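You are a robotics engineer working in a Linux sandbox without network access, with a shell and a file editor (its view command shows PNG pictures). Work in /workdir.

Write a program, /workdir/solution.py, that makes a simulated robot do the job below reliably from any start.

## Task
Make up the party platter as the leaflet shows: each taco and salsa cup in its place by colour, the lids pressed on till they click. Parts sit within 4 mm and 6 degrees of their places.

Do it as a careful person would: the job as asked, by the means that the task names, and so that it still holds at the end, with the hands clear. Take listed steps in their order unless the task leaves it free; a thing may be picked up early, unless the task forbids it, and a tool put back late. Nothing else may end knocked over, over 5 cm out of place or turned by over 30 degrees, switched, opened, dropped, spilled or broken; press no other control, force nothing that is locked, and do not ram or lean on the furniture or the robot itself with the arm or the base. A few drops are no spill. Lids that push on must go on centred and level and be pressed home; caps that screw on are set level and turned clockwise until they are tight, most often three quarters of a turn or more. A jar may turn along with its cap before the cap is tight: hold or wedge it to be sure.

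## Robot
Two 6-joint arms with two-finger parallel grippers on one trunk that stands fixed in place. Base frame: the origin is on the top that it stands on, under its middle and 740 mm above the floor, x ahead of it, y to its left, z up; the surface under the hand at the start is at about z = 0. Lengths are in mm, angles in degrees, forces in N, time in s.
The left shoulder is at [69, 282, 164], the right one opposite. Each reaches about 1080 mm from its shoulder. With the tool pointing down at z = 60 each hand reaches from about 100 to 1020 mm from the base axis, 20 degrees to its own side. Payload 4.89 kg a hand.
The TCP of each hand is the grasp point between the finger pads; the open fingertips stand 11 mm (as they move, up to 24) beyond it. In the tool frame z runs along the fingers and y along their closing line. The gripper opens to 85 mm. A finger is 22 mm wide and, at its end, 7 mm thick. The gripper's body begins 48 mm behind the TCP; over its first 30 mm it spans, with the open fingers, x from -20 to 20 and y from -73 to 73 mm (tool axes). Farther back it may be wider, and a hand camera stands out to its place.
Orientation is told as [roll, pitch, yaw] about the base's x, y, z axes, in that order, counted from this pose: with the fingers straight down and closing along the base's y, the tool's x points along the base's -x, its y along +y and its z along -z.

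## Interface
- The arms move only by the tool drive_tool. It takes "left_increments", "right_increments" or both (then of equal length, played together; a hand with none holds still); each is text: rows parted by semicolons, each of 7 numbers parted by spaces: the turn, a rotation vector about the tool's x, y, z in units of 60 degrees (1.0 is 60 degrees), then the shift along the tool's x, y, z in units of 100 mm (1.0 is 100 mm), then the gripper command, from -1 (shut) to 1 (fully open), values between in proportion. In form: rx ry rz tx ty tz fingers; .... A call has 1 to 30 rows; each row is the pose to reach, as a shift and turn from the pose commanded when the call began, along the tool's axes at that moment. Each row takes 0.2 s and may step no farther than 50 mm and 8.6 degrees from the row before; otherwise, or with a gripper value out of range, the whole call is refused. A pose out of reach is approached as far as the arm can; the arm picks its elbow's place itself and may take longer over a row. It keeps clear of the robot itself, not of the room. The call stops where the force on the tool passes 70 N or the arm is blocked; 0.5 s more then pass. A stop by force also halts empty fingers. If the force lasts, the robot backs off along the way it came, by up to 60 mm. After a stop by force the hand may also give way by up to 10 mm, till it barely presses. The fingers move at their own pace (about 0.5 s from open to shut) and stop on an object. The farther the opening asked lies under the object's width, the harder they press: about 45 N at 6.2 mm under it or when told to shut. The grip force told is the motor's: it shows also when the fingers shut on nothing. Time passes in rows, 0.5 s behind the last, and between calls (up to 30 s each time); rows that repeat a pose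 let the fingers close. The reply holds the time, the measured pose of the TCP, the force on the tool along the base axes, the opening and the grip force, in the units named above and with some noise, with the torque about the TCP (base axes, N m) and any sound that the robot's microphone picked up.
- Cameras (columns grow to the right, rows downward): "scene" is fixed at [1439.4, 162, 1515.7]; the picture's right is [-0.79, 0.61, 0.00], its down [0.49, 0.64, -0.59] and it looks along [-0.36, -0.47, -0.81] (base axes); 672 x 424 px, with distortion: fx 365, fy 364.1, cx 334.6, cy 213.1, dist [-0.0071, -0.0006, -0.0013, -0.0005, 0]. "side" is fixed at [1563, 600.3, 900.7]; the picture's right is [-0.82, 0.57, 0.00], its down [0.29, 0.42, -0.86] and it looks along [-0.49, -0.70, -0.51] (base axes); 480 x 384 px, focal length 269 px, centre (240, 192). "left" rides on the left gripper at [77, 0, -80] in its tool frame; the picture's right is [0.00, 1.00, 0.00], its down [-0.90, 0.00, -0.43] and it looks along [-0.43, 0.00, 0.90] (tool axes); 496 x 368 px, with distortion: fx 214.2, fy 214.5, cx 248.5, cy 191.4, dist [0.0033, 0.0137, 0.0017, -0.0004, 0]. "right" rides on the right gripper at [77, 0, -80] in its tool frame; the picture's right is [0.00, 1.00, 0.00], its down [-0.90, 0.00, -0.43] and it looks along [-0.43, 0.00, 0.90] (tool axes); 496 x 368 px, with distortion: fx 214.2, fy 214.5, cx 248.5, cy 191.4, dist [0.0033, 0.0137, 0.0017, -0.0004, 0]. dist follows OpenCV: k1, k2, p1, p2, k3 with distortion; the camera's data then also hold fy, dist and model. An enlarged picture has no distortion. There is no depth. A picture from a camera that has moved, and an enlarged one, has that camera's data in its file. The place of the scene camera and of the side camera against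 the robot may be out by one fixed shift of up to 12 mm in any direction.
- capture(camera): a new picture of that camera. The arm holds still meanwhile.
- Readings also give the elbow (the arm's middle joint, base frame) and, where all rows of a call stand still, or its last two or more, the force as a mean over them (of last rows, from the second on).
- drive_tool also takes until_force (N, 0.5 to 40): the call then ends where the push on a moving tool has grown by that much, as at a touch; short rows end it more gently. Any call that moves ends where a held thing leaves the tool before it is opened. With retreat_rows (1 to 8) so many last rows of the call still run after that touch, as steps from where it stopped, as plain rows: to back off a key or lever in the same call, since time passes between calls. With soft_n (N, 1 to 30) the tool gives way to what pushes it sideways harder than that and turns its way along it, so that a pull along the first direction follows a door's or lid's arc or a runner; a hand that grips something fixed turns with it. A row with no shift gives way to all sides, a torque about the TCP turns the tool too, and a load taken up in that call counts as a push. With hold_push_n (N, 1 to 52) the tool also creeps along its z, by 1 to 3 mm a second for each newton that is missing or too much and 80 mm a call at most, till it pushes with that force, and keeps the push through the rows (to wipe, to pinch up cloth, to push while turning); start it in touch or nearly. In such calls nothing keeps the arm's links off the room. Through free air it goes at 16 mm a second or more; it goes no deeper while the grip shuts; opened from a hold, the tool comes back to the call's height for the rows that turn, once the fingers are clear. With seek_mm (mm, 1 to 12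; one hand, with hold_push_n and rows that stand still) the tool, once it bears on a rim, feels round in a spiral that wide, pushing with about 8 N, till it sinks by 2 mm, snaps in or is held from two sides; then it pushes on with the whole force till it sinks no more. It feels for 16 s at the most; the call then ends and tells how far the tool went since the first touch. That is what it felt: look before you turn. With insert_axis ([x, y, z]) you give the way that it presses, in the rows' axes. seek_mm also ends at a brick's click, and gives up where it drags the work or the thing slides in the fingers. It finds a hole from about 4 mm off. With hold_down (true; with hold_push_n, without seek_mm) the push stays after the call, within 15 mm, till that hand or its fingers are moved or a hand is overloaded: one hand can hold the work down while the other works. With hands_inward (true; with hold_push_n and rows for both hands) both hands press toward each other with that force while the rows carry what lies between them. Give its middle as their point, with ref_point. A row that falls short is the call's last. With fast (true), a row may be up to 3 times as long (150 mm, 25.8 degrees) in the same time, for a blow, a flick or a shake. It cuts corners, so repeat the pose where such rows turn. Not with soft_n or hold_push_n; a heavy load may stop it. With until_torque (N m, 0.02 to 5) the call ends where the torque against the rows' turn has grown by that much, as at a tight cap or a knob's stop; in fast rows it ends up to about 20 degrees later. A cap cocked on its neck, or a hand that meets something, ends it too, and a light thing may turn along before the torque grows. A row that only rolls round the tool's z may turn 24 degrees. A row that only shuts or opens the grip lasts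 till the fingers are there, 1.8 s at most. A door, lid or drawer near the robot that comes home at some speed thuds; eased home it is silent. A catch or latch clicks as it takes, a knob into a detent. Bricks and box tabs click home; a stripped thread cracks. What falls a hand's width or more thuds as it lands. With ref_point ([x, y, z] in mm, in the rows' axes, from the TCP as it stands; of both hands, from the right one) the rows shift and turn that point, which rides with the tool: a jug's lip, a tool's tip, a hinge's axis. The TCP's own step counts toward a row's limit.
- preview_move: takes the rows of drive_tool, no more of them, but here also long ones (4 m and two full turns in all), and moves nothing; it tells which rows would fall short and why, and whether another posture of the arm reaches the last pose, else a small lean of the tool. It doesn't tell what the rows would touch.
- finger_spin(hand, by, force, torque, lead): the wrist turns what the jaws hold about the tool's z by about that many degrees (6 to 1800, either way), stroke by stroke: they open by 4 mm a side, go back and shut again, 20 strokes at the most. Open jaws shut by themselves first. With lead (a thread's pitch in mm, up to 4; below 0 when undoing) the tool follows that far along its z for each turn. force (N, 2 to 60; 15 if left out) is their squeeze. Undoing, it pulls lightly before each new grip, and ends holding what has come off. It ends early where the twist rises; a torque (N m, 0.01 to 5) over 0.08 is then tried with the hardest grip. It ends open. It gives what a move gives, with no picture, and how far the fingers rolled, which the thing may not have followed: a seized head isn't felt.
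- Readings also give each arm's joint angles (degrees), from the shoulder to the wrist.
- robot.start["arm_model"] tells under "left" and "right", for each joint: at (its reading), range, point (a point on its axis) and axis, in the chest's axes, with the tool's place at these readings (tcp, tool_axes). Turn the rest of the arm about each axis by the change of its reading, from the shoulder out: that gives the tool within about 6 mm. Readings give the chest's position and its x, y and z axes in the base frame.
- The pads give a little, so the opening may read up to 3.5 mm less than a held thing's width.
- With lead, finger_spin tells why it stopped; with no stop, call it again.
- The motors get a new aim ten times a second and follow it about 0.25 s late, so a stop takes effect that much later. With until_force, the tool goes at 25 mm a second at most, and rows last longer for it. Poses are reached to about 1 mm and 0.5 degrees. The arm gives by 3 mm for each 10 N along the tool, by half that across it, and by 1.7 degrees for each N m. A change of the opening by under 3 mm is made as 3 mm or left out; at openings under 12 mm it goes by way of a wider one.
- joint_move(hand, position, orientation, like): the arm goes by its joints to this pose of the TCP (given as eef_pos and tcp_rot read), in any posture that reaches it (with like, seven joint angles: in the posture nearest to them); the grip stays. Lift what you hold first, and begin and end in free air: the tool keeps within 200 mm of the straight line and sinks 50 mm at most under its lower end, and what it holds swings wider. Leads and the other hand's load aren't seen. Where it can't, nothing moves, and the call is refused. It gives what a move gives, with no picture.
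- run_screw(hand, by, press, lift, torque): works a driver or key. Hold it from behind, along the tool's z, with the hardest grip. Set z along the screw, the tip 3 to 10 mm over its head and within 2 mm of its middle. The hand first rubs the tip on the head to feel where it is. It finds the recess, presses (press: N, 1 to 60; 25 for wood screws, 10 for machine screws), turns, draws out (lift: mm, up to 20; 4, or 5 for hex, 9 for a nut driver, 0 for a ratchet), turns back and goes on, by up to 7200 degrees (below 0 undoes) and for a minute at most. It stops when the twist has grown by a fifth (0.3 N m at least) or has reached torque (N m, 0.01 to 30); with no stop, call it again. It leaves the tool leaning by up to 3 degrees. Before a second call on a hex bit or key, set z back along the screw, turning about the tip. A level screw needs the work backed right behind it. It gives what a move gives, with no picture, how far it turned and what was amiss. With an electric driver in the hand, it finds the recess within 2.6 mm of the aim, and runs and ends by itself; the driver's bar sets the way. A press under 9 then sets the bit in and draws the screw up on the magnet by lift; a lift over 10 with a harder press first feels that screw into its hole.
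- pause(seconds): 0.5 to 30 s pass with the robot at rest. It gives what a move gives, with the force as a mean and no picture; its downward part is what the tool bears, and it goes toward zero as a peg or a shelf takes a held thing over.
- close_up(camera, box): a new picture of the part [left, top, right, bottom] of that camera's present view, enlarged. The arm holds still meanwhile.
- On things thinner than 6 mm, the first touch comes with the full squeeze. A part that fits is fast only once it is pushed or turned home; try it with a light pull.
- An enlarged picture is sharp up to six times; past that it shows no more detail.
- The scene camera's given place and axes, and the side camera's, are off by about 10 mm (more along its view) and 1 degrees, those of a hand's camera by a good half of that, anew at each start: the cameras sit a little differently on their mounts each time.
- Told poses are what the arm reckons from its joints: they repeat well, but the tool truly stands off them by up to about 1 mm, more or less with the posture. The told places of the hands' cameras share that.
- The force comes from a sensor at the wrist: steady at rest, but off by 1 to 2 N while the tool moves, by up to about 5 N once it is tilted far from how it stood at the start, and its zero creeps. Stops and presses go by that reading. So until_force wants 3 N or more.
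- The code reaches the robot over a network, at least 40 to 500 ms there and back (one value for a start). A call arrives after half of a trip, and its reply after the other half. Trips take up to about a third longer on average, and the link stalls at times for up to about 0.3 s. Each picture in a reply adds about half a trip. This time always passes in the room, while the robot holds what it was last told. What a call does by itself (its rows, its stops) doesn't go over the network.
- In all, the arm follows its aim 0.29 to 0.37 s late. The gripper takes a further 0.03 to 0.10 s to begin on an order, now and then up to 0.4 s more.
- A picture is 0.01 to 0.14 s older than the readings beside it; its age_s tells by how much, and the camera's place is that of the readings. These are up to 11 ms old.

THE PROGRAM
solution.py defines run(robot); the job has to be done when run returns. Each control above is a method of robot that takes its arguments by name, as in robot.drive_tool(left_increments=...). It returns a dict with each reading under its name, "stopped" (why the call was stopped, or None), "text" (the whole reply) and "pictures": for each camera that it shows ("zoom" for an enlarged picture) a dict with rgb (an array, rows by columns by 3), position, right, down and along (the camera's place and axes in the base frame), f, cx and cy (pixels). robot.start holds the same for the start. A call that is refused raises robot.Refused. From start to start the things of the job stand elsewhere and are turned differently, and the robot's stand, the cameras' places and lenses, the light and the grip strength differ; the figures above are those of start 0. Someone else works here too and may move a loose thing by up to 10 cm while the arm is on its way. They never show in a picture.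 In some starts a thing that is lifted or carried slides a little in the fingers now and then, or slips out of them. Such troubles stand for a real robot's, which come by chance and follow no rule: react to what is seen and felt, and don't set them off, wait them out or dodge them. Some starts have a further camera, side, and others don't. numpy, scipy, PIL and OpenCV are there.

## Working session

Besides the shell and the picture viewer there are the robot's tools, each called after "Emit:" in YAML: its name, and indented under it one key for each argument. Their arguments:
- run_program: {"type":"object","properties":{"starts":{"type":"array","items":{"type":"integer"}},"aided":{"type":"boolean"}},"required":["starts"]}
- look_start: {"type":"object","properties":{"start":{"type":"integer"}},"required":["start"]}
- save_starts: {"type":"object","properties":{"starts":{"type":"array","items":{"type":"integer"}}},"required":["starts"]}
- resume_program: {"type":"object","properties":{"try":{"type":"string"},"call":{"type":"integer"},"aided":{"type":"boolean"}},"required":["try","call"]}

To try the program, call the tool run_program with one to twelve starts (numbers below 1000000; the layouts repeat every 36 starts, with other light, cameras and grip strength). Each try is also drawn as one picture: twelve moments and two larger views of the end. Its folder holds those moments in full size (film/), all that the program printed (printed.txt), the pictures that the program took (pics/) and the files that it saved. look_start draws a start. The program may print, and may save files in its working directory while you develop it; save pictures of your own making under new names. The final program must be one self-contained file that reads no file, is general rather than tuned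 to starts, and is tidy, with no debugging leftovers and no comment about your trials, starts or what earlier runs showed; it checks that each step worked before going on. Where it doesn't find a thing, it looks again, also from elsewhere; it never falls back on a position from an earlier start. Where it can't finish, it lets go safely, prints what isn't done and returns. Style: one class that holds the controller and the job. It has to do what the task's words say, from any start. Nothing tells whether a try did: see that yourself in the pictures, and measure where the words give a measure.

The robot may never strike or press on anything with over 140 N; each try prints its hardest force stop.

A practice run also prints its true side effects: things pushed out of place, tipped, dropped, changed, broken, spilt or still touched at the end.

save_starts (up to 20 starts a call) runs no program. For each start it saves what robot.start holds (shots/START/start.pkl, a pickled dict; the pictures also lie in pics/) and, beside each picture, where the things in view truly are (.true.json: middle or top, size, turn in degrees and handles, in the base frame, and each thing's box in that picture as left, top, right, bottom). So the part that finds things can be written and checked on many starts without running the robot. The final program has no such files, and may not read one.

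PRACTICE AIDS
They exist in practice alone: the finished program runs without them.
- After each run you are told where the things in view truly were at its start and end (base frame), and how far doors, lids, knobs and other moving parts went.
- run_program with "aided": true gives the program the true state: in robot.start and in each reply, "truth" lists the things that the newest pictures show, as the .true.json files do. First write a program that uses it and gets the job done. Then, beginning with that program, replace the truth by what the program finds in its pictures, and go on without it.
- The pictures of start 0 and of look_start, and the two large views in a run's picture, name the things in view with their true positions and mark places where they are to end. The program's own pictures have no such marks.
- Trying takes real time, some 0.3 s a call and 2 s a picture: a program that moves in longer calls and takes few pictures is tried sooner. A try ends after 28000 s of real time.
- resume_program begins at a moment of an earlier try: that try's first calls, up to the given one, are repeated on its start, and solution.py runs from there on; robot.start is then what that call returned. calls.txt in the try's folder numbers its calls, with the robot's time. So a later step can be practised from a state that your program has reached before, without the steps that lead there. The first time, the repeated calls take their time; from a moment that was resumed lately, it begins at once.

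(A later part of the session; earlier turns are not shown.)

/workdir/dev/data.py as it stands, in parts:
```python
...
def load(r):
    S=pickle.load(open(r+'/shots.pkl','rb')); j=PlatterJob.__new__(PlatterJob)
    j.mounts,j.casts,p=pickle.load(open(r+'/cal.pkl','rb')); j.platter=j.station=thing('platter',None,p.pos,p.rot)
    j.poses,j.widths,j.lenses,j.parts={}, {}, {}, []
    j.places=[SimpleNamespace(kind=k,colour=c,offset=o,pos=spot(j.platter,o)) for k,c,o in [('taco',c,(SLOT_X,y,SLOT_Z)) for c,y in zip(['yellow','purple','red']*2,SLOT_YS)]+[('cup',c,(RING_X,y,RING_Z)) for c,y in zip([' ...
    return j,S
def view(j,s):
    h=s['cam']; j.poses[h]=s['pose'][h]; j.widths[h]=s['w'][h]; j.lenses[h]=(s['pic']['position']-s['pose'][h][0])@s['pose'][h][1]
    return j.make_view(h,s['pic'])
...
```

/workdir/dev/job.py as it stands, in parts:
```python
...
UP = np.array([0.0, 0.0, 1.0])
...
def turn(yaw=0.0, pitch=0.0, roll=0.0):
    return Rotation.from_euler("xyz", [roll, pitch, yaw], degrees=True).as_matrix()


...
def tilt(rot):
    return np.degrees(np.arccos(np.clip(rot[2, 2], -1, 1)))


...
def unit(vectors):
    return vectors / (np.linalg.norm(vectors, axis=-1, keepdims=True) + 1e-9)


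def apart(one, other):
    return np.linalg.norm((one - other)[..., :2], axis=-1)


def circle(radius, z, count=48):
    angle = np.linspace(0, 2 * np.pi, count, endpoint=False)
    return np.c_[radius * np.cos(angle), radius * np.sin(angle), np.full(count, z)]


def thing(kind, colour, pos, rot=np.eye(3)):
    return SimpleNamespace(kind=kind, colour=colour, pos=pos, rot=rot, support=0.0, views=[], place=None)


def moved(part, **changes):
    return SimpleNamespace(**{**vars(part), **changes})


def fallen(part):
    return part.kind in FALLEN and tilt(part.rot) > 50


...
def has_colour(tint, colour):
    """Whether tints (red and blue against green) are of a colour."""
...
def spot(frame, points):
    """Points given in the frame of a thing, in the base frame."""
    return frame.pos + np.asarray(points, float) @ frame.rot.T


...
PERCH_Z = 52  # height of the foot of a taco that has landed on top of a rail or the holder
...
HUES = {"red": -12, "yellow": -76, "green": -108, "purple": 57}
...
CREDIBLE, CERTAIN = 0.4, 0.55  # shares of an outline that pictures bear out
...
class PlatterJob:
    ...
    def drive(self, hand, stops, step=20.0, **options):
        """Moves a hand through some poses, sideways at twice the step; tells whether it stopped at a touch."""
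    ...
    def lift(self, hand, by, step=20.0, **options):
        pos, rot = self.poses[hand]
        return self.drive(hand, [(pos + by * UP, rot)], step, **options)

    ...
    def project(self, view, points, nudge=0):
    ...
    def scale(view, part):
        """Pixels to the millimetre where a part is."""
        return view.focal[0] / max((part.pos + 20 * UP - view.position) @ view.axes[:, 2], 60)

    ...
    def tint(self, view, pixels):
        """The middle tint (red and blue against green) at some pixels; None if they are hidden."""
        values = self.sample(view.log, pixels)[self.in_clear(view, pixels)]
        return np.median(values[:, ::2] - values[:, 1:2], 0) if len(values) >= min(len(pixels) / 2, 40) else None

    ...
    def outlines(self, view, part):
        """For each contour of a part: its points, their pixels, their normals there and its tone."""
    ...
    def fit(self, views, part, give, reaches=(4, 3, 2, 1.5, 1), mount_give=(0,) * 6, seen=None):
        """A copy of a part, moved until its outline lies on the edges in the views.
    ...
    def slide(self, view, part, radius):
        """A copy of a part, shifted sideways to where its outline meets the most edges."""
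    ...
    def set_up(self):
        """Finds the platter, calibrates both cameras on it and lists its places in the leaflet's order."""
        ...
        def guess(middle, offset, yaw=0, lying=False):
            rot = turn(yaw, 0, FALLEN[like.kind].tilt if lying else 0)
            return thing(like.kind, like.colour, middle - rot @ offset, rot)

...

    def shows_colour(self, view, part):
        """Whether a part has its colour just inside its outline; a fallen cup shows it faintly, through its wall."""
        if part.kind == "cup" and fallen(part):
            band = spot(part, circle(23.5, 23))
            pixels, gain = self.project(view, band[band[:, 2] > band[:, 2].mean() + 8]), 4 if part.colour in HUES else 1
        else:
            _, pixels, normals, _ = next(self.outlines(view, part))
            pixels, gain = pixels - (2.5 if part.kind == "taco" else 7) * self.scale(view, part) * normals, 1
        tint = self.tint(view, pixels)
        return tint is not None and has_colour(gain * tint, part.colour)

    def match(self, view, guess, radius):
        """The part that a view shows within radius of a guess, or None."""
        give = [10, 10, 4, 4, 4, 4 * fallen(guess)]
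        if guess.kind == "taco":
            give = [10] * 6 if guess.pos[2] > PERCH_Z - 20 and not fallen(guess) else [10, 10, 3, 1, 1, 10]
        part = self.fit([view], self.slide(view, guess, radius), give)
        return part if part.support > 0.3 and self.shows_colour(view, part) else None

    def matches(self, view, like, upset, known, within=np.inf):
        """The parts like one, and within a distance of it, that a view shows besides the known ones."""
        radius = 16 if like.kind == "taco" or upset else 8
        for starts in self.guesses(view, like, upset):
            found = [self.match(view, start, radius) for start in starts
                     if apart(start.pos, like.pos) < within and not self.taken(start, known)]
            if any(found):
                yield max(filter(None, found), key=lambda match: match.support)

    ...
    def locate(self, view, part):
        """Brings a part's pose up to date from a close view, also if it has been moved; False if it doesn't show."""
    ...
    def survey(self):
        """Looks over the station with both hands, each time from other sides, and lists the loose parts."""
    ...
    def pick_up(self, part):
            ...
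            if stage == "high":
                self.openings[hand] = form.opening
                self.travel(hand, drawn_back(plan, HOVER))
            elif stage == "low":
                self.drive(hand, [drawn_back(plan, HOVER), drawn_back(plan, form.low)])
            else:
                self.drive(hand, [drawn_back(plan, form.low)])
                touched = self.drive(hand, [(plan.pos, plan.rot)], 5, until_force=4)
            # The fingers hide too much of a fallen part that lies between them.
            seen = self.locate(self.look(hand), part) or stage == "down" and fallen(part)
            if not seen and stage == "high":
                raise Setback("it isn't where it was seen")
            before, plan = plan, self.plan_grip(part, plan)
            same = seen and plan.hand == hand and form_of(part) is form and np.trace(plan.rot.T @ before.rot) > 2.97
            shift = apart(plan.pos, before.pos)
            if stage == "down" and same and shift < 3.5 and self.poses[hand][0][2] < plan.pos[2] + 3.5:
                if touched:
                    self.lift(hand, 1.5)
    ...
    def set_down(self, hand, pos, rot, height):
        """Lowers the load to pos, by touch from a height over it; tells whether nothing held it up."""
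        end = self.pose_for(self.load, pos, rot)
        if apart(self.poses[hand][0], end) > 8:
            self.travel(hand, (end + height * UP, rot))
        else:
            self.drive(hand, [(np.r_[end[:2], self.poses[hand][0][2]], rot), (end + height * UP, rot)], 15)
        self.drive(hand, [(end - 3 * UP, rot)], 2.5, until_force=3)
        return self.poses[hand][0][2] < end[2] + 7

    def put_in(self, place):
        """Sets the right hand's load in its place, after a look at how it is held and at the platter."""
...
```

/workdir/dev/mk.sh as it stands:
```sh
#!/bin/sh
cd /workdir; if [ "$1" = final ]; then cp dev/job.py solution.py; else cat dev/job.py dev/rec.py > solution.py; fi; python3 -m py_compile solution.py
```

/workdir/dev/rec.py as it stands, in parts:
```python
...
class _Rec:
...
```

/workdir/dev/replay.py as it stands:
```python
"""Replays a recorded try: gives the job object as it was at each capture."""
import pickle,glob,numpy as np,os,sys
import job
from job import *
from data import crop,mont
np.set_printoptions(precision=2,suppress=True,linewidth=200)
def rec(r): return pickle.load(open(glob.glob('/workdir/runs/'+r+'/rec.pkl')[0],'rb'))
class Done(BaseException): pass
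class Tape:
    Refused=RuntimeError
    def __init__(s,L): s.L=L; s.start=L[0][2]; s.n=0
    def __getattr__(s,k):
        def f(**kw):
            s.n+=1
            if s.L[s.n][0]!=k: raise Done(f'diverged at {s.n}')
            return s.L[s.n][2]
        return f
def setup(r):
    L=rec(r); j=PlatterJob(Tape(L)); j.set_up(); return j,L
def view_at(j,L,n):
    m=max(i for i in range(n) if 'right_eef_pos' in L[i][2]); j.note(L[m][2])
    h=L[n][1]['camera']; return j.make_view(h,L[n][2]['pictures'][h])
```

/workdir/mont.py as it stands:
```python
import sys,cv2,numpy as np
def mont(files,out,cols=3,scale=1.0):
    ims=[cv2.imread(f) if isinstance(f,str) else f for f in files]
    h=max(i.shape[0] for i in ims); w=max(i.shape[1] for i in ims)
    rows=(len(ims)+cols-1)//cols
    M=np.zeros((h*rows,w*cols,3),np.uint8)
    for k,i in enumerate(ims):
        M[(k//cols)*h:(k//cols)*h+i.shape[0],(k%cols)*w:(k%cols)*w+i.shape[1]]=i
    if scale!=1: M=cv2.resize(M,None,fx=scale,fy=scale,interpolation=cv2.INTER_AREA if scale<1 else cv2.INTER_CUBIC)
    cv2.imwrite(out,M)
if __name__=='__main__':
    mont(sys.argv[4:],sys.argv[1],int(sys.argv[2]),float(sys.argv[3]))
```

Emit:
resume_program:
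  try: "046_start68"
  call: 152
  aided: true

```text
start 68: the program crashed; ended at 327 s after 0 calls; force stops 0; side effects: none; picture: runs/047_start68/film.png
truly, at the start (base frame, mm): party platter middle [489.0, -80.0, 37.0], turned 89.0 degrees; yellow taco middle [397.0, -383.0, 43.0], turned 179.0 degrees; purple taco middle [531.0, 224.0, 43.0], turned 179.0 degrees; red taco middle [411.0, 227.0, 43.0], turned 179.0 degrees; yellow taco middle [517.0, -386.0, 43.0], turned 179.0 degrees; purple taco middle [457.0, -384.0, 43.0], turned 179.0 degrees; red taco middle [471.0, 226.0, 43.0], turned 179.0 degrees; red salsa cup middle [726.0, -448.0, 22.0], turned -80.0 degrees; green salsa cup middle [680.0, -192.0, 29.0], turned 124.0 degrees; white salsa cup middle [643.0, -329.0, 29.0], turned 89.0 degrees; cup lid middle [664.0, -33.0, 18.0], turned -49.0 degrees; cup lid middle [674.0, 66.0, 18.0], turned 49.0 degrees; cup lid middle [656.0, 246.0, 18.0], turned 89.0 degrees; taco rail middle [457.0, -384.0, 34.0], turned 179.0 degrees; green prep board middle [429.0, -79.0, 6.0], turned 89.0 degrees; platter leaflet middle [262.0, -75.0, 145.0], turned 89.0 degrees
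truly, at the end (base frame, mm): party platter middle [489.0, -80.0, 37.0], turned 89.0 degrees; yellow taco middle [443.0, -230.0, 50.0], turned 89.0 degrees; purple taco middle [448.0, 11.0, 50.0], turned 89.0 degrees; red taco middle [449.0, 70.0, 50.0], turned 89.0 degrees; yellow taco middle [447.0, -50.0, 50.0], turned 89.0 degrees; purple taco middle [443.0, -170.0, 50.0], turned 89.0 degrees; red taco middle [445.0, -110.0, 50.0], turned 89.0 degrees; red salsa cup middle [653.0, -110.0, 34.0], turned -45.0 degrees; green salsa cup middle [680.0, -192.0, 29.0], turned 124.0 degrees; white salsa cup middle [643.0, -329.0, 29.0], turned 89.0 degrees; cup lid middle [664.0, -33.0, 18.0], turned -49.0 degrees; cup lid middle [674.0, 66.0, 18.0], turned 49.0 degrees; cup lid middle [656.0, 246.0, 18.0], turned 89.0 degrees; green prep board middle [429.0, -79.0, 6.0], turned 89.0 degrees; loose red shirt middle [378.0, 497.0, 44.0], its own corners (two of the hem, then the upper outer ends) [[473.0, 506.0, 5.0], [368.0, 478.0, 2.0], [459.0, 626.0, 12.0], [448.0, 437.0, 1.0]], the middle of its top edge [267.0, 530.0, 5.0], 12% lying open; taco rail middle [457.0, -384.0, 34.0], turned 179.0 degrees
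Traceback (most recent call last):
  File "solution.py", line 1277, in run
    r = _Rec(robot); j = _Job(r); j.lines = []
                         ~~~~^^^
  File "solution.py", line 263, in __init__
    picture, (pos, rot) = robot.start["pictures"][hand], self.poses[hand]
                          ~~~~~~~~~~~~~~~~~~~~~~~^^^^^^
KeyError: 'left'
```

```bash
cd /workdir && python3 - <<'EOF'
s=open('dev/x10.py').read()
s=s.replace('''    r = _Rec(robot); j''','''    start = dict(robot.pause(seconds=0.5))
    start["pictures"] = {h: robot.capture(camera=h)["pictures"][h] for h in ("left", "right")}
    robot.start = start
    r = _Rec(robot); j''')
open('dev/x10.py','w').write(s)
EOF
cat dev/job.py dev/rec.py dev/x10.py > solution.py
```

```text
(no output)
```

Emit:
resume_program:
  try: "046_start68"
  call: 152
  aided: true

```text
start 68: the program ran to its end; ended at 436 s after 61 calls; force stops 0; side effects: none; picture: runs/048_start68/film.png
truly, at the start (base frame, mm): party platter middle [489.0, -80.0, 37.0], turned 89.0 degrees; yellow taco middle [397.0, -383.0, 43.0], turned 179.0 degrees; purple taco middle [531.0, 224.0, 43.0], turned 179.0 degrees; red taco middle [411.0, 227.0, 43.0], turned 179.0 degrees; yellow taco middle [517.0, -386.0, 43.0], turned 179.0 degrees; purple taco middle [457.0, -384.0, 43.0], turned 179.0 degrees; red taco middle [471.0, 226.0, 43.0], turned 179.0 degrees; red salsa cup middle [726.0, -448.0, 22.0], turned -80.0 degrees; green salsa cup middle [680.0, -192.0, 29.0], turned 124.0 degrees; white salsa cup middle [643.0, -329.0, 29.0], turned 89.0 degrees; cup lid middle [664.0, -33.0, 18.0], turned -49.0 degrees; cup lid middle [674.0, 66.0, 18.0], turned 49.0 degrees; cup lid middle [656.0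, 246.0, 18.0], turned 89.0 degrees; taco rail middle [457.0, -384.0, 34.0], turned 179.0 degrees; green prep board middle [429.0, -79.0, 6.0], turned 89.0 degrees; platter leaflet middle [262.0, -75.0, 145.0], turned 89.0 degrees
truly, at the end (base frame, mm): party platter middle [489.0, -80.0, 37.0], turned 89.0 degrees; yellow taco middle [443.0, -230.0, 50.0], turned 89.0 degrees; purple taco middle [448.0, 11.0, 50.0], turned 89.0 degrees; red taco middle [449.0, 70.0, 50.0], turned 89.0 degrees; yellow taco middle [447.0, -50.0, 50.0], turned 89.0 degrees; purple taco middle [443.0, -170.0, 50.0], turned 89.0 degrees; red taco middle [445.0, -110.0, 50.0], turned 89.0 degrees; red salsa cup middle [653.0, -110.0, 34.0], turned -45.0 degrees; green salsa cup middle [680.0, -192.0, 29.0], turned 124.0 degrees; white salsa cup middle [643.0, -329.0, 29.0], turned 89.0 degrees; cup lid middle [664.0, -33.0, 18.0], turned -49.0 degrees; cup lid middle [674.0, 66.0, 18.0], turned 49.0 degrees; cup lid middle [656.0, 246.0, 18.0], turned 89.0 degrees; green prep board middle [429.0, -79.0, 6.0], turned 89.0 degrees; loose red shirt middle [378.0, 497.0, 44.0], its own corners (two of the hem, then the upper outer ends) [[473.0, 506.0, 5.0], [368.0, 478.0, 2.0], [459.0, 626.0, 12.0], [448.0, 437.0, 1.0]], the middle of its top edge [267.0, 530.0, 5.0], 12% lying open; taco rail middle [457.0, -384.0, 34.0], turned 179.0 degrees
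plan 60 [-133.57301384  -12.48941438   11.62618009]
25 90 90 85
32 75 90 85
39 60 90 85
46 -75 270 85
53 -90 270 85
t 435.9 calls 58
```

```bash
cd /workdir/dev && cp job.py ../solution.py && cat data.py | head -30; cat > t62.py <<'EOF'
from replay import *
class T2(Tape):
    pass
L=rec('048_start68'); j=PlatterJob(Tape(L)); j.working='right'; j.openings['right']=70; j.lift('right',60); j.set_up()
caps=[n for n in range(24,len(L)) if L[n][0]=='capture']
truth=thing("cup","red",spot(j.station,(155.5,-38,30.5)),j.station.rot@turn(139,0,77))
if __name__=='__main__':
  ims=[]
  for n in caps:
    v=view_at(j,L,n); part=moved(truth); j.parts=[part]
    sl=j.slide(v,part,12); f=j.fit([v],sl,[10,10,4,4,4,4]); f0=j.fit([v],part,[10,10,4,4,4,4])
    band=spot(f0,circle(23.5,23)); px=j.project(v,band[band[:,2]>band[:,2].mean()+8]); t=j.tint(v,px)
    ok=j.locate(v,part)
    print(n,'slide %.1f'%apart(sl.pos,truth.pos),'fit s%.2f d%.1f'%(f.support,apart(f.pos,truth.pos)),'noslide s%.2f d%.1f'%(f0.support,apart(f0.pos,truth.pos)),'col',j.shows_colour(v,f),j.shows_colour(v,f0),t,'| locate',ok,'s%.2f d%.1f'%(part.support,apart(part.pos,truth.pos)))
    im=np.uint8(v.rgb).copy(); c=j.project(v,spot(truth,16*UP)); k=3
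    big=cv2.resize(im,None,fx=k,fy=k,interpolation=cv2.INTER_CUBIC)
    for p,col in((f0,(0,255,0)),(part,(255,0,255))):
        for _,pix,_,_ in j.outlines(v,p):
            for q in pix[::2]: cv2.circle(big,tuple(np.int32(q*k+1)),1,col,-1)
    for q in px: cv2.circle(big,tuple(np.int32(q*k+1)),1,(0,0,255),-1)
    big=cv2.copyMakeBorder(big,200,200,200,200,cv2.BORDER_CONSTANT); x,y=np.int32(c*k)+200
    t=big[y-190:y+190,x-190:x+190].copy(); cv2.putText(t,str(n),(5,20),0,0.7,(255,255,0),2); ims.append(t)
  while len(ims)%3: ims.append(ims[0]*0)
  cv2.imwrite('/tmp/m.png',np.concatenate([np.concatenate(ims[i::3],1) for i in range(3)])[...,::-1])
EOF
python3 t62.py
```

```text
import pickle,glob,numpy as np,os,sys
import job
from job import *
sys.path.append('/workdir')
from mont import mont
np.set_printoptions(precision=2,suppress=True,linewidth=200)
RUNS=sorted(os.path.dirname(f) for f in glob.glob('/workdir/runs/01[234]*/shots.pkl'))
def load(r):
    S=pickle.load(open(r+'/shots.pkl','rb')); j=PlatterJob.__new__(PlatterJob)
    j.mounts,j.casts,p=pickle.load(open(r+'/cal.pkl','rb')); j.platter=j.station=thing('platter',None,p.pos,p.rot)
    j.poses,j.widths,j.lenses,j.parts={}, {}, {}, []
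    j.places=[SimpleNamespace(kind=k,colour=c,offset=o,pos=spot(j.platter,o)) for k,c,o in [('taco',c,(SLOT_X,y,SLOT_Z)) for c,y in zip(['yellow','purple','red']*2,SLOT_YS)]+[('cup',c,(RING_X,y,RING_Z)) for c,y in zip(['red','green','white'],RING_YS)]+[('lid',None,(RING_X,y,LID_Z)) for y in RING_YS]]
    return j,S
def view(j,s):
    h=s['cam']; j.poses[h]=s['pose'][h]; j.widths[h]=s['w'][h]; j.lenses[h]=(s['pic']['position']-s['pose'][h][0])@s['pose'][h][1]
    return j.make_view(h,s['pic'])
def truth_parts(s):
    out=[]
    for t in s['truth'] or []:
        n=t['name']
        k='taco' if n.endswith('taco') else 'lid' if 'lid' in n else 'cup' if 'cup' in n else None
        if not k: continue
        h={'taco':28.5,'cup':16.5,'lid':6}[k]
        p=thing(k,n.split()[0] if k!='lid' else None,np.array(t['centre'])-[0,0,h+.5*(k!='lid')],turn(t['yaw']-90) if k=='taco' else np.eye(3)); p.tilt=t.get('tilt',0); p.centre=np.array(t['centre']); out.append(p)
    return out
def target(j,s,kind):
    P=[p for p in truth_parts(s) if p.kind==kind]; q=s['pose'][s['cam']][0]
    return min(P,key=lambda p:np.linalg.norm((p.pos-q)[:2])) if P else None
def crop(j,v,centre,half,pts=(),scale=4,size=None):
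    u=j.project(v,np.array(centre,float)); 
25 slide 0.0 fit s0.76 d0.5 noslide s0.76 d0.5 col False False [-0.02  0.36] | locate False s0.00 d0.0
27 slide 0.0 fit s0.80 d0.8 noslide s0.80 d0.8 col False False [-0.11  0.33] | locate False s0.00 d0.0
29 slide 0.0 fit s0.76 d0.5 noslide s0.76 d0.5 col False False [-0.13  0.34] | locate False s0.00 d0.0
32 slide 1.5 fit s0.75 d0.7 noslide s0.75 d0.7 col False False [0.03 0.35] | locate False s0.00 d0.0
34 slide 2.1 fit s0.74 d1.0 noslide s0.74 d1.0 col False False [-0.08  0.31] | locate False s0.00 d0.0
36 slide 1.5 fit s0.73 d1.2 noslide s0.80 d1.7 col False False [-0.26  0.28] | locate True s0.49 d19.7
39 slide 0.0 fit s0.80 d2.6 noslide s0.80 d2.6 col False False [-0.21  0.28] | locate True s0.48 d19.0
41 slide 2.1 fit s0.87 d3.4 noslide s0.86 d3.5 col False False [-0.2   0.32] | locate False s0.00 d0.0
43 slide 2.1 fit s0.64 d1.0 noslide s0.86 d3.2 col False False [-0.16  0.33] | locate True s0.43 d41.3
46 slide 2.1 fit s0.78 d1.0 noslide s0.78 d1.0 col False False [0.08 0.37] | locate False s0.00 d0.0
48 slide 1.5 fit s0.82 d1.2 noslide s0.82 d1.2 col False False [0.03 0.37] | locate False s0.00 d0.0
50 slide 1.5 fit s0.74 d1.3 noslide s0.73 d1.3 col False False [-0.02  0.38] | locate False s0.00 d0.0
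53 slide 1.5 fit s0.65 d1.4 noslide s0.65 d1.4 col False False [-0.01  0.38] | locate False s0.00 d0.0
55 slide 1.5 fit s0.68 d1.6 noslide s0.70 d1.5 col False False [-0.07  0.38] | locate False s0.00 d0.0
57 slide 2.1 fit s0.74 d0.6 noslide s0.67 d1.3 col False False [-0.1   0.38] | locate False s0.00 d0.0
```

```bash
cd /workdir/dev && python3 - <<'EOF'
s=open('t62.py').read()
s=s.replace("j=PlatterJob(Tape(L)); j.working='right'; j.openings['right']=70; j.lift('right',60); j.set_up()","j,_=setup('042_start68'); print(j.casts)")
open('t62.py','w').write(s)
EOF
python3 t62.py; cmp ../solution.py job.py && echo solution-is-final
```

```text
{'left': array([ 0.08,  0.  , -0.12], dtype=float32), 'right': array([ 0.09,  0.  , -0.13], dtype=float32)}
25 slide 1.5 fit s0.77 d0.5 noslide s0.77 d0.5 col True True [0.15 0.02] | locate True s0.77 d0.7
27 slide 0.0 fit s0.81 d0.3 noslide s0.81 d0.3 col False False [ 0.06 -0.  ] | locate True s0.79 d0.4
29 slide 0.0 fit s0.77 d0.3 noslide s0.77 d0.3 col False False [0.05 0.01] | locate False s0.00 d0.0
32 slide 1.5 fit s0.75 d0.2 noslide s0.75 d0.2 col True True [0.2  0.02] | locate True s0.76 d0.2
34 slide 1.5 fit s0.74 d0.5 noslide s0.74 d0.4 col True True [ 0.09 -0.03] | locate True s0.74 d0.1
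36 slide 1.5 fit s0.74 d0.7 noslide s0.79 d1.1 col False False [-0.06 -0.04] | locate True s0.71 d0.2
39 slide 0.0 fit s0.80 d2.1 noslide s0.80 d2.1 col False False [-0.03 -0.05] | locate True s0.74 d0.4
41 slide 2.1 fit s0.86 d2.9 noslide s0.86 d2.9 col False False [-0.03 -0.02] | locate True s0.44 d41.7
43 slide 2.1 fit s0.86 d2.7 noslide s0.86 d2.7 col False False [ 0.01 -0.01] | locate True s0.70 d12.2
46 slide 1.5 fit s0.73 d1.7 noslide s0.78 d1.0 col True True [0.26 0.03] | locate True s0.70 d0.8
48 slide 1.5 fit s0.83 d1.2 noslide s0.82 d1.2 col True True [0.2  0.03] | locate True s0.82 d1.2
50 slide 1.5 fit s0.73 d1.2 noslide s0.74 d1.2 col True True [0.15 0.04] | locate True s0.66 d1.2
53 slide 0.0 fit s0.66 d1.5 noslide s0.66 d1.5 col True True [0.16 0.04] | locate True s0.67 d1.4
55 slide 1.5 fit s0.69 d1.5 noslide s0.70 d1.5 col False False [0.1  0.05] | locate False s0.00 d0.0
57 slide 2.1 fit s0.76 d0.5 noslide s0.68 d1.4 col False False [0.08 0.04] | locate False s0.00 d0.0
solution-is-final
```

View /tmp/m.png

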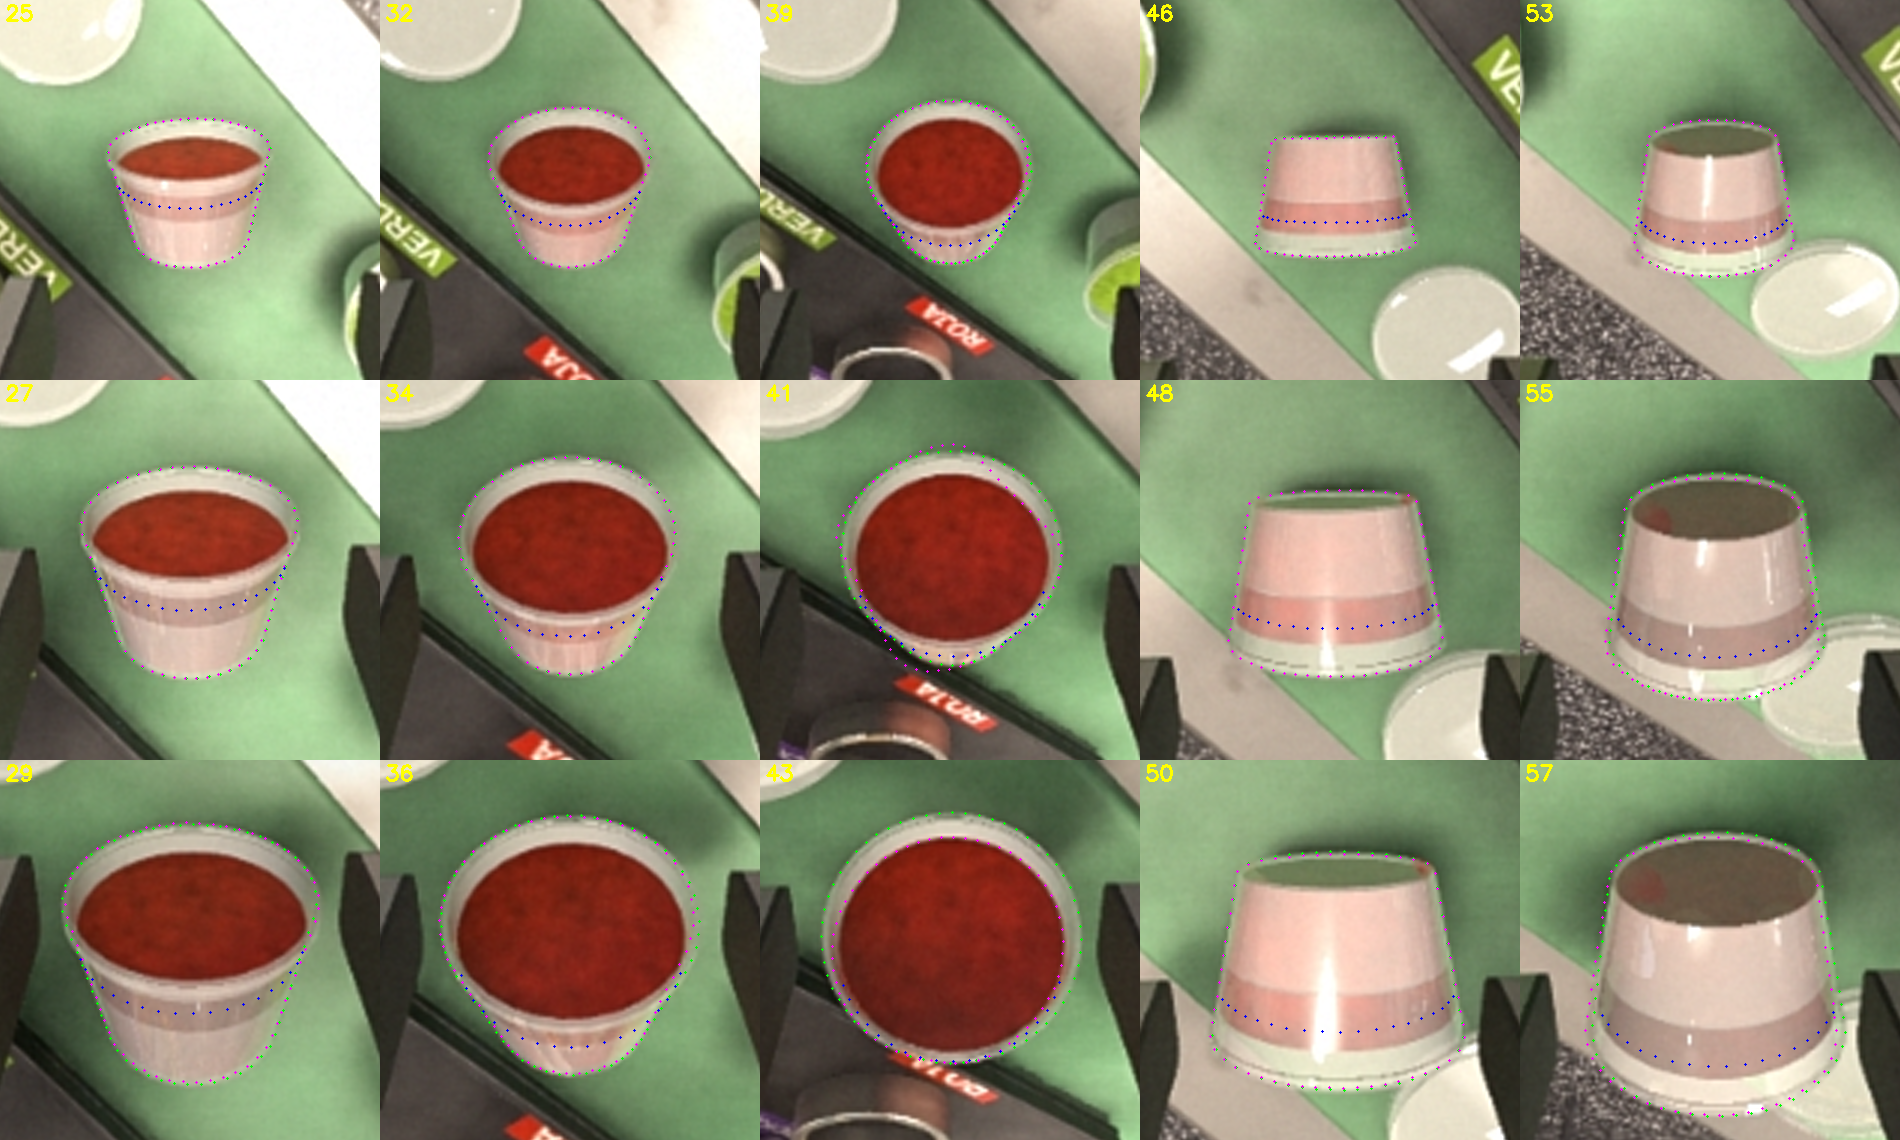

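```bash
cd /workdir/dev && python3 - <<'EOF'
s=open('job.py').read()
old=s[s.index("    def shows_colour"):s.index("    def matches")]
new='''    def shows_colour(self, view, part):
        """Whether a part has its colour just inside its outline; a fallen cup, in its mouth or faintly on its wall."""
        gain = 1
        if part.kind != "cup" or not fallen(part):
            _, pixels, normals, _ = next(self.outlines(view, part))
            pixels = pixels - (2.5 if part.kind == "taco" else 7) * self.scale(view, part) * normals
        elif unit(view.position - spot(part, 27 * UP)) @ part.rot[:, 2] > 0.35:
            pixels = self.project(view, spot(part, circle(12, 27)))
        else:
            band = spot(part, circle(23.5, 23))
            pixels, gain = self.project(view, band[band[:, 2] > band[:, 2].mean() + 8]), 4 if part.colour in HUES else 1
        tint = self.tint(view, pixels)
        return tint is not None and has_colour(gain * tint, part.colour)

    def match(self, view, guess, radius):
        """The part that a view shows within radius of a guess, or None."""
        give = [10, 10, 4, 4, 4, 4 * fallen(guess)]
        if guess.kind == "taco":
            give = [10] * 6 if guess.pos[2] > PERCH_Z - 20 and not fallen(guess) else [10, 10, 3, 1, 1, 10]
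        part = self.fit([view], self.slide(view, guess, radius), give)
        tracked = fallen(guess) and guess.views and part.support > CREDIBLE and apart(part.pos, guess.pos) < 6
        return part if tracked or part.support > 0.3 and self.shows_colour(view, part) else None

'''
s=s.replace(old,new)
old='''            # The fingers hide too much of a fallen part that lies between them.
'''
new='''            # A fallen part is hard to make out from close by.
'''
assert old in s
s=s.replace(old,new)
old='''        self.drive(hand, [(end - 3 * UP, rot)], 2.5, until_force=3)
        return self.poses[hand][0][2] < end[2] + 7
'''
new='''        self.drive(hand, [(end - 3 * UP, rot)], 2.5, until_force=3)
        slides_home = self.load.kind == "taco" and not fallen(self.load)
        return self.poses[hand][0][2] < end[2] + (16 if slides_home else 7)
'''
assert old in s
s=s.replace(old,new)
open('job.py','w').write(s)
EOF
python3 unused.py; python3 t62.py | cut -c1-130; sed -i 's/part=moved(truth); j.parts/part=moved(truth,views=[v][:int(os.environ.get("TR",0))]); j.parts/' t62.py; TR=1 python3 t62.py | cut -d'|' -f2 | tr '\n' ';'; cat t55.py
```

```text
unused global run
unused function __init__
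attributes never read ['top', 'floor']
long []
{'left': array([ 0.08,  0.  , -0.12], dtype=float32), 'right': array([ 0.09,  0.  , -0.13], dtype=float32)}
25 slide 1.5 fit s0.77 d0.5 noslide s0.77 d0.5 col True True [0.15 0.02] | locate True s0.77 d0.7
27 slide 0.0 fit s0.81 d0.3 noslide s0.81 d0.3 col True True [ 0.06 -0.  ] | locate True s0.79 d0.4
29 slide 0.0 fit s0.77 d0.3 noslide s0.77 d0.3 col True True [0.05 0.01] | locate True s0.76 d0.5
32 slide 1.5 fit s0.75 d0.2 noslide s0.75 d0.2 col True True [0.2  0.02] | locate True s0.76 d0.2
34 slide 1.5 fit s0.74 d0.5 noslide s0.74 d0.4 col True True [ 0.09 -0.03] | locate True s0.74 d0.1
36 slide 1.5 fit s0.74 d0.7 noslide s0.79 d1.1 col True True [-0.06 -0.04] | locate True s0.71 d0.2
39 slide 0.0 fit s0.80 d2.1 noslide s0.80 d2.1 col True True [-0.03 -0.05] | locate True s0.74 d0.3
41 slide 2.1 fit s0.86 d2.9 noslide s0.86 d2.9 col True True [-0.03 -0.02] | locate True s0.86 d2.9
43 slide 2.1 fit s0.86 d2.7 noslide s0.86 d2.7 col True True [ 0.01 -0.01] | locate True s0.86 d2.7
46 slide 1.5 fit s0.73 d1.7 noslide s0.78 d1.0 col True True [0.26 0.03] | locate True s0.70 d0.8
48 slide 1.5 fit s0.83 d1.2 noslide s0.82 d1.2 col True True [0.2  0.03] | locate True s0.82 d1.2
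50 slide 1.5 fit s0.73 d1.2 noslide s0.74 d1.2 col True True [0.15 0.04] | locate True s0.66 d1.2
53 slide 0.0 fit s0.66 d1.5 noslide s0.66 d1.5 col True True [0.16 0.04] | locate True s0.67 d1.4
55 slide 1.5 fit s0.69 d1.5 noslide s0.70 d1.5 col False False [0.1  0.05] | locate False s0.00 d0.0
57 slide 2.1 fit s0.76 d0.5 noslide s0.68 d1.4 col False False [0.08 0.04] | locate False s0.00 d0.0
{'left': array([ 0.08,  0.  , -0.12], dtype=float32), 'right': array([ 0.09,  0.  , -0.13], dtype=float32)}; locate True s0.77 d0.6; locate True s0.79 d0.4; locate True s0.77 d0.4; locate True s0.75 d0.2; locate True s0.74 d0.2; locate True s0.72 d0.3; locate True s0.74 d0.4; locate True s0.85 d3.0; locate True s0.85 d2.6; locate True s0.70 d0.9; locate True s0.82 d1.2; locate True s0.67 d1.3; locate True s0.67 d1.5; locate True s0.63 d1.4; locate True s0.63 d1.3;from replay import *
import time,collections
tot=collections.Counter()
for r,col,pos,rot,ns in pickle.load(open('fallen.pkl','rb')):
    j,L=setup(r); out=[]
    truth=thing('cup',col,pos,rot); C=spot(truth,16.5*UP)
    for n in ns:
        v=view_at(j,L,n)
        if np.linalg.norm(v.position-C)>270: continue
        res=''
        for dy in (0,30,-45,90,180):
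            R=turn(dy)@rot; p=thing('cup',col,C+[4,-4,0]-R@(16.5*UP),R); j.parts=[p]
            ok=j.locate(v,p); d=apart(spot(p,16.5*UP),C); a=np.degrees(np.arccos(np.clip(p.rot[:,2]@rot[:,2],-1,1)))
            k='-' if not ok else '+' if d<4 and a<12 else 'X'
            tot[k]+=1; res+=k+('(%.2f d%d a%d)'%(p.support,d,a) if k=='X' else '')
        out.append('%d:%s'%(np.linalg.norm(v.position-C),res))
    print(r,col,' '.join(out))
print(tot)
```

```bash
cd /workdir/dev && sed -i "s#^    j,L=setup(r); out=\[\]#    if not glob.glob('/workdir/runs/'+r+'/rec.pkl'): continue\n    j,L=setup(r); out=[]#" t55.py && time python3 t55.py; cat > t63.py <<'EOF'
from replay import *
for r in ('042_start32','042_start68'):
    L=rec(r); j=PlatterJob(Tape(L)); j.set_up()
    try: j.survey()
    except Done as e: print(e)
    print(r,[(p.kind,p.colour,np.round((p.pos-j.station.pos)@j.station.rot).tolist(),round(p.support,2),round(tilt(p.rot))) for p in j.parts if p.kind=='cup'])
EOF
python3 t63.py
```

```text
043_start62 green 236:+++++ 225:+++++ 186:+++++ 149:----- 231:+++++
043_start62 red 222:+++++ 234:+++++ 266:+++++ 181:+++++ 129:+++++ 218:X(0.61 d4 a4)++++
043_start65 green 230:+++++ 222:+---- 260:+++++ 176:+++++ 171:+++++ 215:+++++ 268:+++++ 188:+++++
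042_start32 red 
042_start68 red 
Counter({'+': 85, '-': 9, 'X': 1})
042_start32 [('cup', 'white', [160.0, -245.0, 12.0], np.float64(0.73), 0), ('cup', 'green', [194.0, -108.0, 12.0], np.float64(0.59), 0), ('cup', 'red', [231.0, -364.0, 18.0], np.float64(0.65), 77)]
042_start68 [('cup', 'white', [159.0, -245.0, 12.0], np.float64(0.65), 0), ('cup', 'red', [228.0, -363.0, 18.0], np.float64(0.58), 77), ('cup', 'green', [193.0, -108.0, 12.0], np.float64(0.51), 0)]
real	0m50.938s
user	0m50.154s
sys	0m0.886s
```

```bash
cd /workdir && cp dev/job.py dev/job_v13.py && sh dev/mk.sh
```

```text
(no output)
```

Emit:
run_program:
  starts: [68,140,38]
  aided: true

```text
start 68: the program ran to its end; ended at 598 s after 313 calls; force stops 0; side effects: none; picture: runs/049_start68/film.png
truly, at the start (base frame, mm): party platter middle [489.0, -80.0, 37.0], turned 89.0 degrees; yellow taco middle [397.0, -383.0, 43.0], turned 179.0 degrees; purple taco middle [531.0, 224.0, 43.0], turned 179.0 degrees; red taco middle [411.0, 227.0, 43.0], turned 179.0 degrees; yellow taco middle [517.0, -386.0, 43.0], turned 179.0 degrees; purple taco middle [457.0, -384.0, 43.0], turned 179.0 degrees; red taco middle [471.0, 226.0, 43.0], turned 179.0 degrees; red salsa cup middle [726.0, -448.0, 22.0], turned -80.0 degrees; green salsa cup middle [680.0, -192.0, 29.0], turned 124.0 degrees; white salsa cup middle [643.0, -329.0, 29.0], turned 89.0 degrees; cup lid middle [664.0, -33.0, 18.0], turned -49.0 degrees; cup lid middle [674.0, 66.0, 18.0], turned 49.0 degrees; cup lid middle [656.0, 246.0, 18.0], turned 89.0 degrees; taco rail middle [457.0, -384.0, 34.0], turned 179.0 degrees; green prep board middle [429.0, -79.0, 6.0], turned 89.0 degrees; platter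 leaflet middle [262.0, -75.0, 145.0], turned 89.0 degrees
truly, at the end (base frame, mm): party platter middle [489.0, -80.0, 37.0], turned 89.0 degrees; yellow taco middle [443.0, -229.0, 50.0], turned 89.0 degrees; purple taco middle [448.0, 11.0, 50.0], turned 89.0 degrees; red taco middle [449.0, 70.0, 50.0], turned 89.0 degrees; yellow taco middle [448.0, -50.0, 50.0], turned 89.0 degrees; purple taco middle [444.0, -170.0, 50.0], turned 89.0 degrees; red taco middle [445.0, -110.0, 50.0], turned 89.0 degrees; red salsa cup middle [552.0, -182.0, 36.0], turned 148.0 degrees; green salsa cup middle [554.0, -82.0, 36.0], turned 123.0 degrees; white salsa cup middle [556.0, 19.0, 36.0], turned 88.0 degrees; cup lid middle [552.0, -182.0, 53.0], turned -50.0 degrees; cup lid middle [554.0, -82.0, 53.0], turned 49.0 degrees; cup lid middle [556.0, 19.0, 53.0], turned 132.0 degrees; taco rail middle [457.0, -384.0, 34.0], turned 179.0 degrees; loose red shirt middle [378.0, 497.0, 44.0], its own corners (two of the hem, then the upper outer ends) [[473.0, 506.0, 5.0], [368.0, 478.0, 2.0], [459.0, 626.0, 12.0], [448.0, 437.0, 1.0]], the middle of its top edge [267.0, 530.0, 5.0], 12% lying open; green prep board middle [429.0, -79.0, 6.0], turned 89.0 degrees
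40 survey 1 missing [[], [], []]
148 grip right yaw 2 lean -90 cost 209 w 51.1 f 17.2 [31.  -0.  17.6]
163 grip right yaw -132 lean 60 cost 39 w 50.7 f 17.6 [-26.4   0.   30. ]
The platter is made up.
t 597.5 calls 313

start 140: the program ran to its end; ended at 549 s after 302 calls; force stops 0; side effects: none; picture: runs/049_start140/film.png
truly, at the start (base frame, mm): party platter middle [489.0, -80.0, 37.0], turned 89.0 degrees; yellow taco middle [397.0, -383.0, 43.0], turned 179.0 degrees; purple taco middle [531.0, 224.0, 43.0], turned 179.0 degrees; red taco middle [411.0, 227.0, 43.0], turned 179.0 degrees; yellow taco middle [517.0, -385.0, 43.0], turned 179.0 degrees; purple taco middle [457.0, -384.0, 43.0], turned 179.0 degrees; red taco middle [471.0, 226.0, 43.0], turned 179.0 degrees; red salsa cup middle [727.0, -448.0, 22.0], turned -80.0 degrees; green salsa cup middle [680.0, -192.0, 29.0], turned 124.0 degrees; white salsa cup middle [643.0, -328.0, 29.0], turned 89.0 degrees; cup lid middle [664.0, -33.0, 18.0], turned -49.0 degrees; cup lid middle [674.0, 66.0, 18.0], turned 50.0 degrees; cup lid middle [656.0, 247.0, 18.0], turned 89.0 degrees; green prep board middle [429.0, -78.0, 6.0], turned 89.0 degrees; taco rail middle [471.0, 226.0, 34.0], turned 179.0 degrees; platter leaflet middle [262.0, -75.0, 145.0], turned 89.0 degrees
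truly, at the end (base frame, mm): party platter middle [489.0, -80.0, 37.0], turned 89.0 degrees; yellow taco middle [443.0, -228.0, 50.0], turned 89.0 degrees; purple taco middle [449.0, 11.0, 50.0], turned 89.0 degrees; red taco middle [450.0, 70.0, 50.0], turned 89.0 degrees; yellow taco middle [447.0, -49.0, 50.0], turned 89.0 degrees; purple taco middle [443.0, -169.0, 50.0], turned 89.0 degrees; red taco middle [445.0, -108.0, 50.0], turned 89.0 degrees; red salsa cup middle [552.0, -181.0, 36.0], turned 158.0 degrees; green salsa cup middle [554.0, -82.0, 36.0], turned 123.0 degrees; white salsa cup middle [557.0, 19.0, 36.0], turned 90.0 degrees; cup lid middle [552.0, -181.0, 53.0], turned 10.0 degrees; cup lid middle [554.0, -82.0, 53.0], turned 48.0 degrees; cup lid middle [557.0, 19.0, 53.0], turned 131.0 degrees; taco rail middle [457.0, -384.0, 34.0], turned 179.0 degrees; loose red shirt middle [378.0, 497.0, 44.0], its own corners (two of the hem, then the upper outer ends) [[473.0, 507.0, 5.0], [368.0, 478.0, 2.0], [458.0, 627.0, 12.0], [448.0, 438.0, 1.0]], the middle of its top edge [267.0, 530.0, 5.0], 12% lying open; green prep board middle [429.0, -78.0, 6.0], turned 89.0 degrees
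39 survey 1 missing [[], [], []]
148 grip right yaw -166 lean 75 cost 157 w 51.2 f 17.4 [-30.    0.   24.7]
The platter is made up.
t 548.5 calls 302

start 38: the program ran to its end; ended at 496 s after 292 calls; force stops 0; side effects: none; picture: runs/049_start38/film.png
truly, at the start (base frame, mm): party platter middle [487.0, -55.0, 37.0], turned 87.0 degrees; yellow taco middle [287.0, -365.0, 41.0], turned -7.0 degrees; purple taco middle [539.0, 247.0, 43.0], turned 177.0 degrees; red taco middle [420.0, 254.0, 43.0], turned 177.0 degrees; yellow taco middle [505.0, -362.0, 43.0], turned 177.0 degrees; purple taco middle [445.0, -358.0, 43.0], turned 177.0 degrees; red taco middle [480.0, 251.0, 43.0], turned 177.0 degrees; red salsa cup middle [589.0, -397.0, 29.0], turned 41.0 degrees; green salsa cup middle [638.0, -224.0, 29.0], turned 87.0 degrees; white salsa cup middle [633.0, -309.0, 29.0], turned 87.0 degrees; cup lid middle [685.0, 21.0, 18.0], turned 111.0 degrees; cup lid middle [661.0, 180.0, 18.0], turned 87.0 degrees; cup lid middle [651.0, 294.0, 18.0], turned -128.0 degrees; taco rail middle [480.0, 251.0, 34.0], turned 177.0 degrees; green prep board middle [427.0, -52.0, 6.0], turned 87.0 degrees; platter leaflet middle [261.0, -42.0, 145.0], turned 87.0 degrees
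truly, at the end (base frame, mm): party platter middle [487.0, -55.0, 37.0], turned 87.0 degrees; yellow taco middle [447.0, -21.0, 50.0], turned 87.0 degrees; purple taco middle [448.0, 37.0, 50.0], turned 87.0 degrees; red taco middle [452.0, 97.0, 50.0], turned 87.0 degrees; yellow taco middle [435.0, -203.0, 50.0], turned 87.0 degrees; purple taco middle [438.0, -142.0, 50.0], turned 87.0 degrees; red taco middle [443.0, -83.0, 50.0], turned 87.0 degrees; red salsa cup middle [547.0, -158.0, 36.0], turned 38.0 degrees; green salsa cup middle [553.0, -59.0, 36.0], turned 79.0 degrees; white salsa cup middle [558.0, 41.0, 36.0], turned 84.0 degrees; cup lid middle [547.0, -158.0, 53.0], turned 108.0 degrees; cup lid middle [553.0, -59.0, 53.0], turned 93.0 degrees; cup lid middle [558.0, 41.0, 53.0], turned -90.0 degrees; taco rail middle [445.0, -358.0, 34.0], turned 177.0 degrees; loose red shirt middle [378.0, 497.0, 44.0], its own corners (two of the hem, then the upper outer ends) [[473.0, 507.0, 5.0], [368.0, 478.0, 2.0], [458.0, 627.0, 12.0], [448.0, 438.0, 1.0]], the middle of its top edge [267.0, 530.0, 5.0], 12% lying open; taco rail middle [480.0, 251.0, 34.0], turned 177.0 degrees
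40 survey 1 missing [[], [], []]
!!! parted 221
Moving the lid: it slipped out of the fingers
224   locate lid None True [163 190  12] d59.6 s0.62 T0 err[-0.6 -2.5  0.5] T0/0
The platter is made up.
t 496.4 calls 292
```

```bash
cd /workdir && sh dev/mk.sh final && cmp solution.py dev/job_v13.py && grep -n "open(\|pickle\|truth" solution.py
```

```text
(no output)
```

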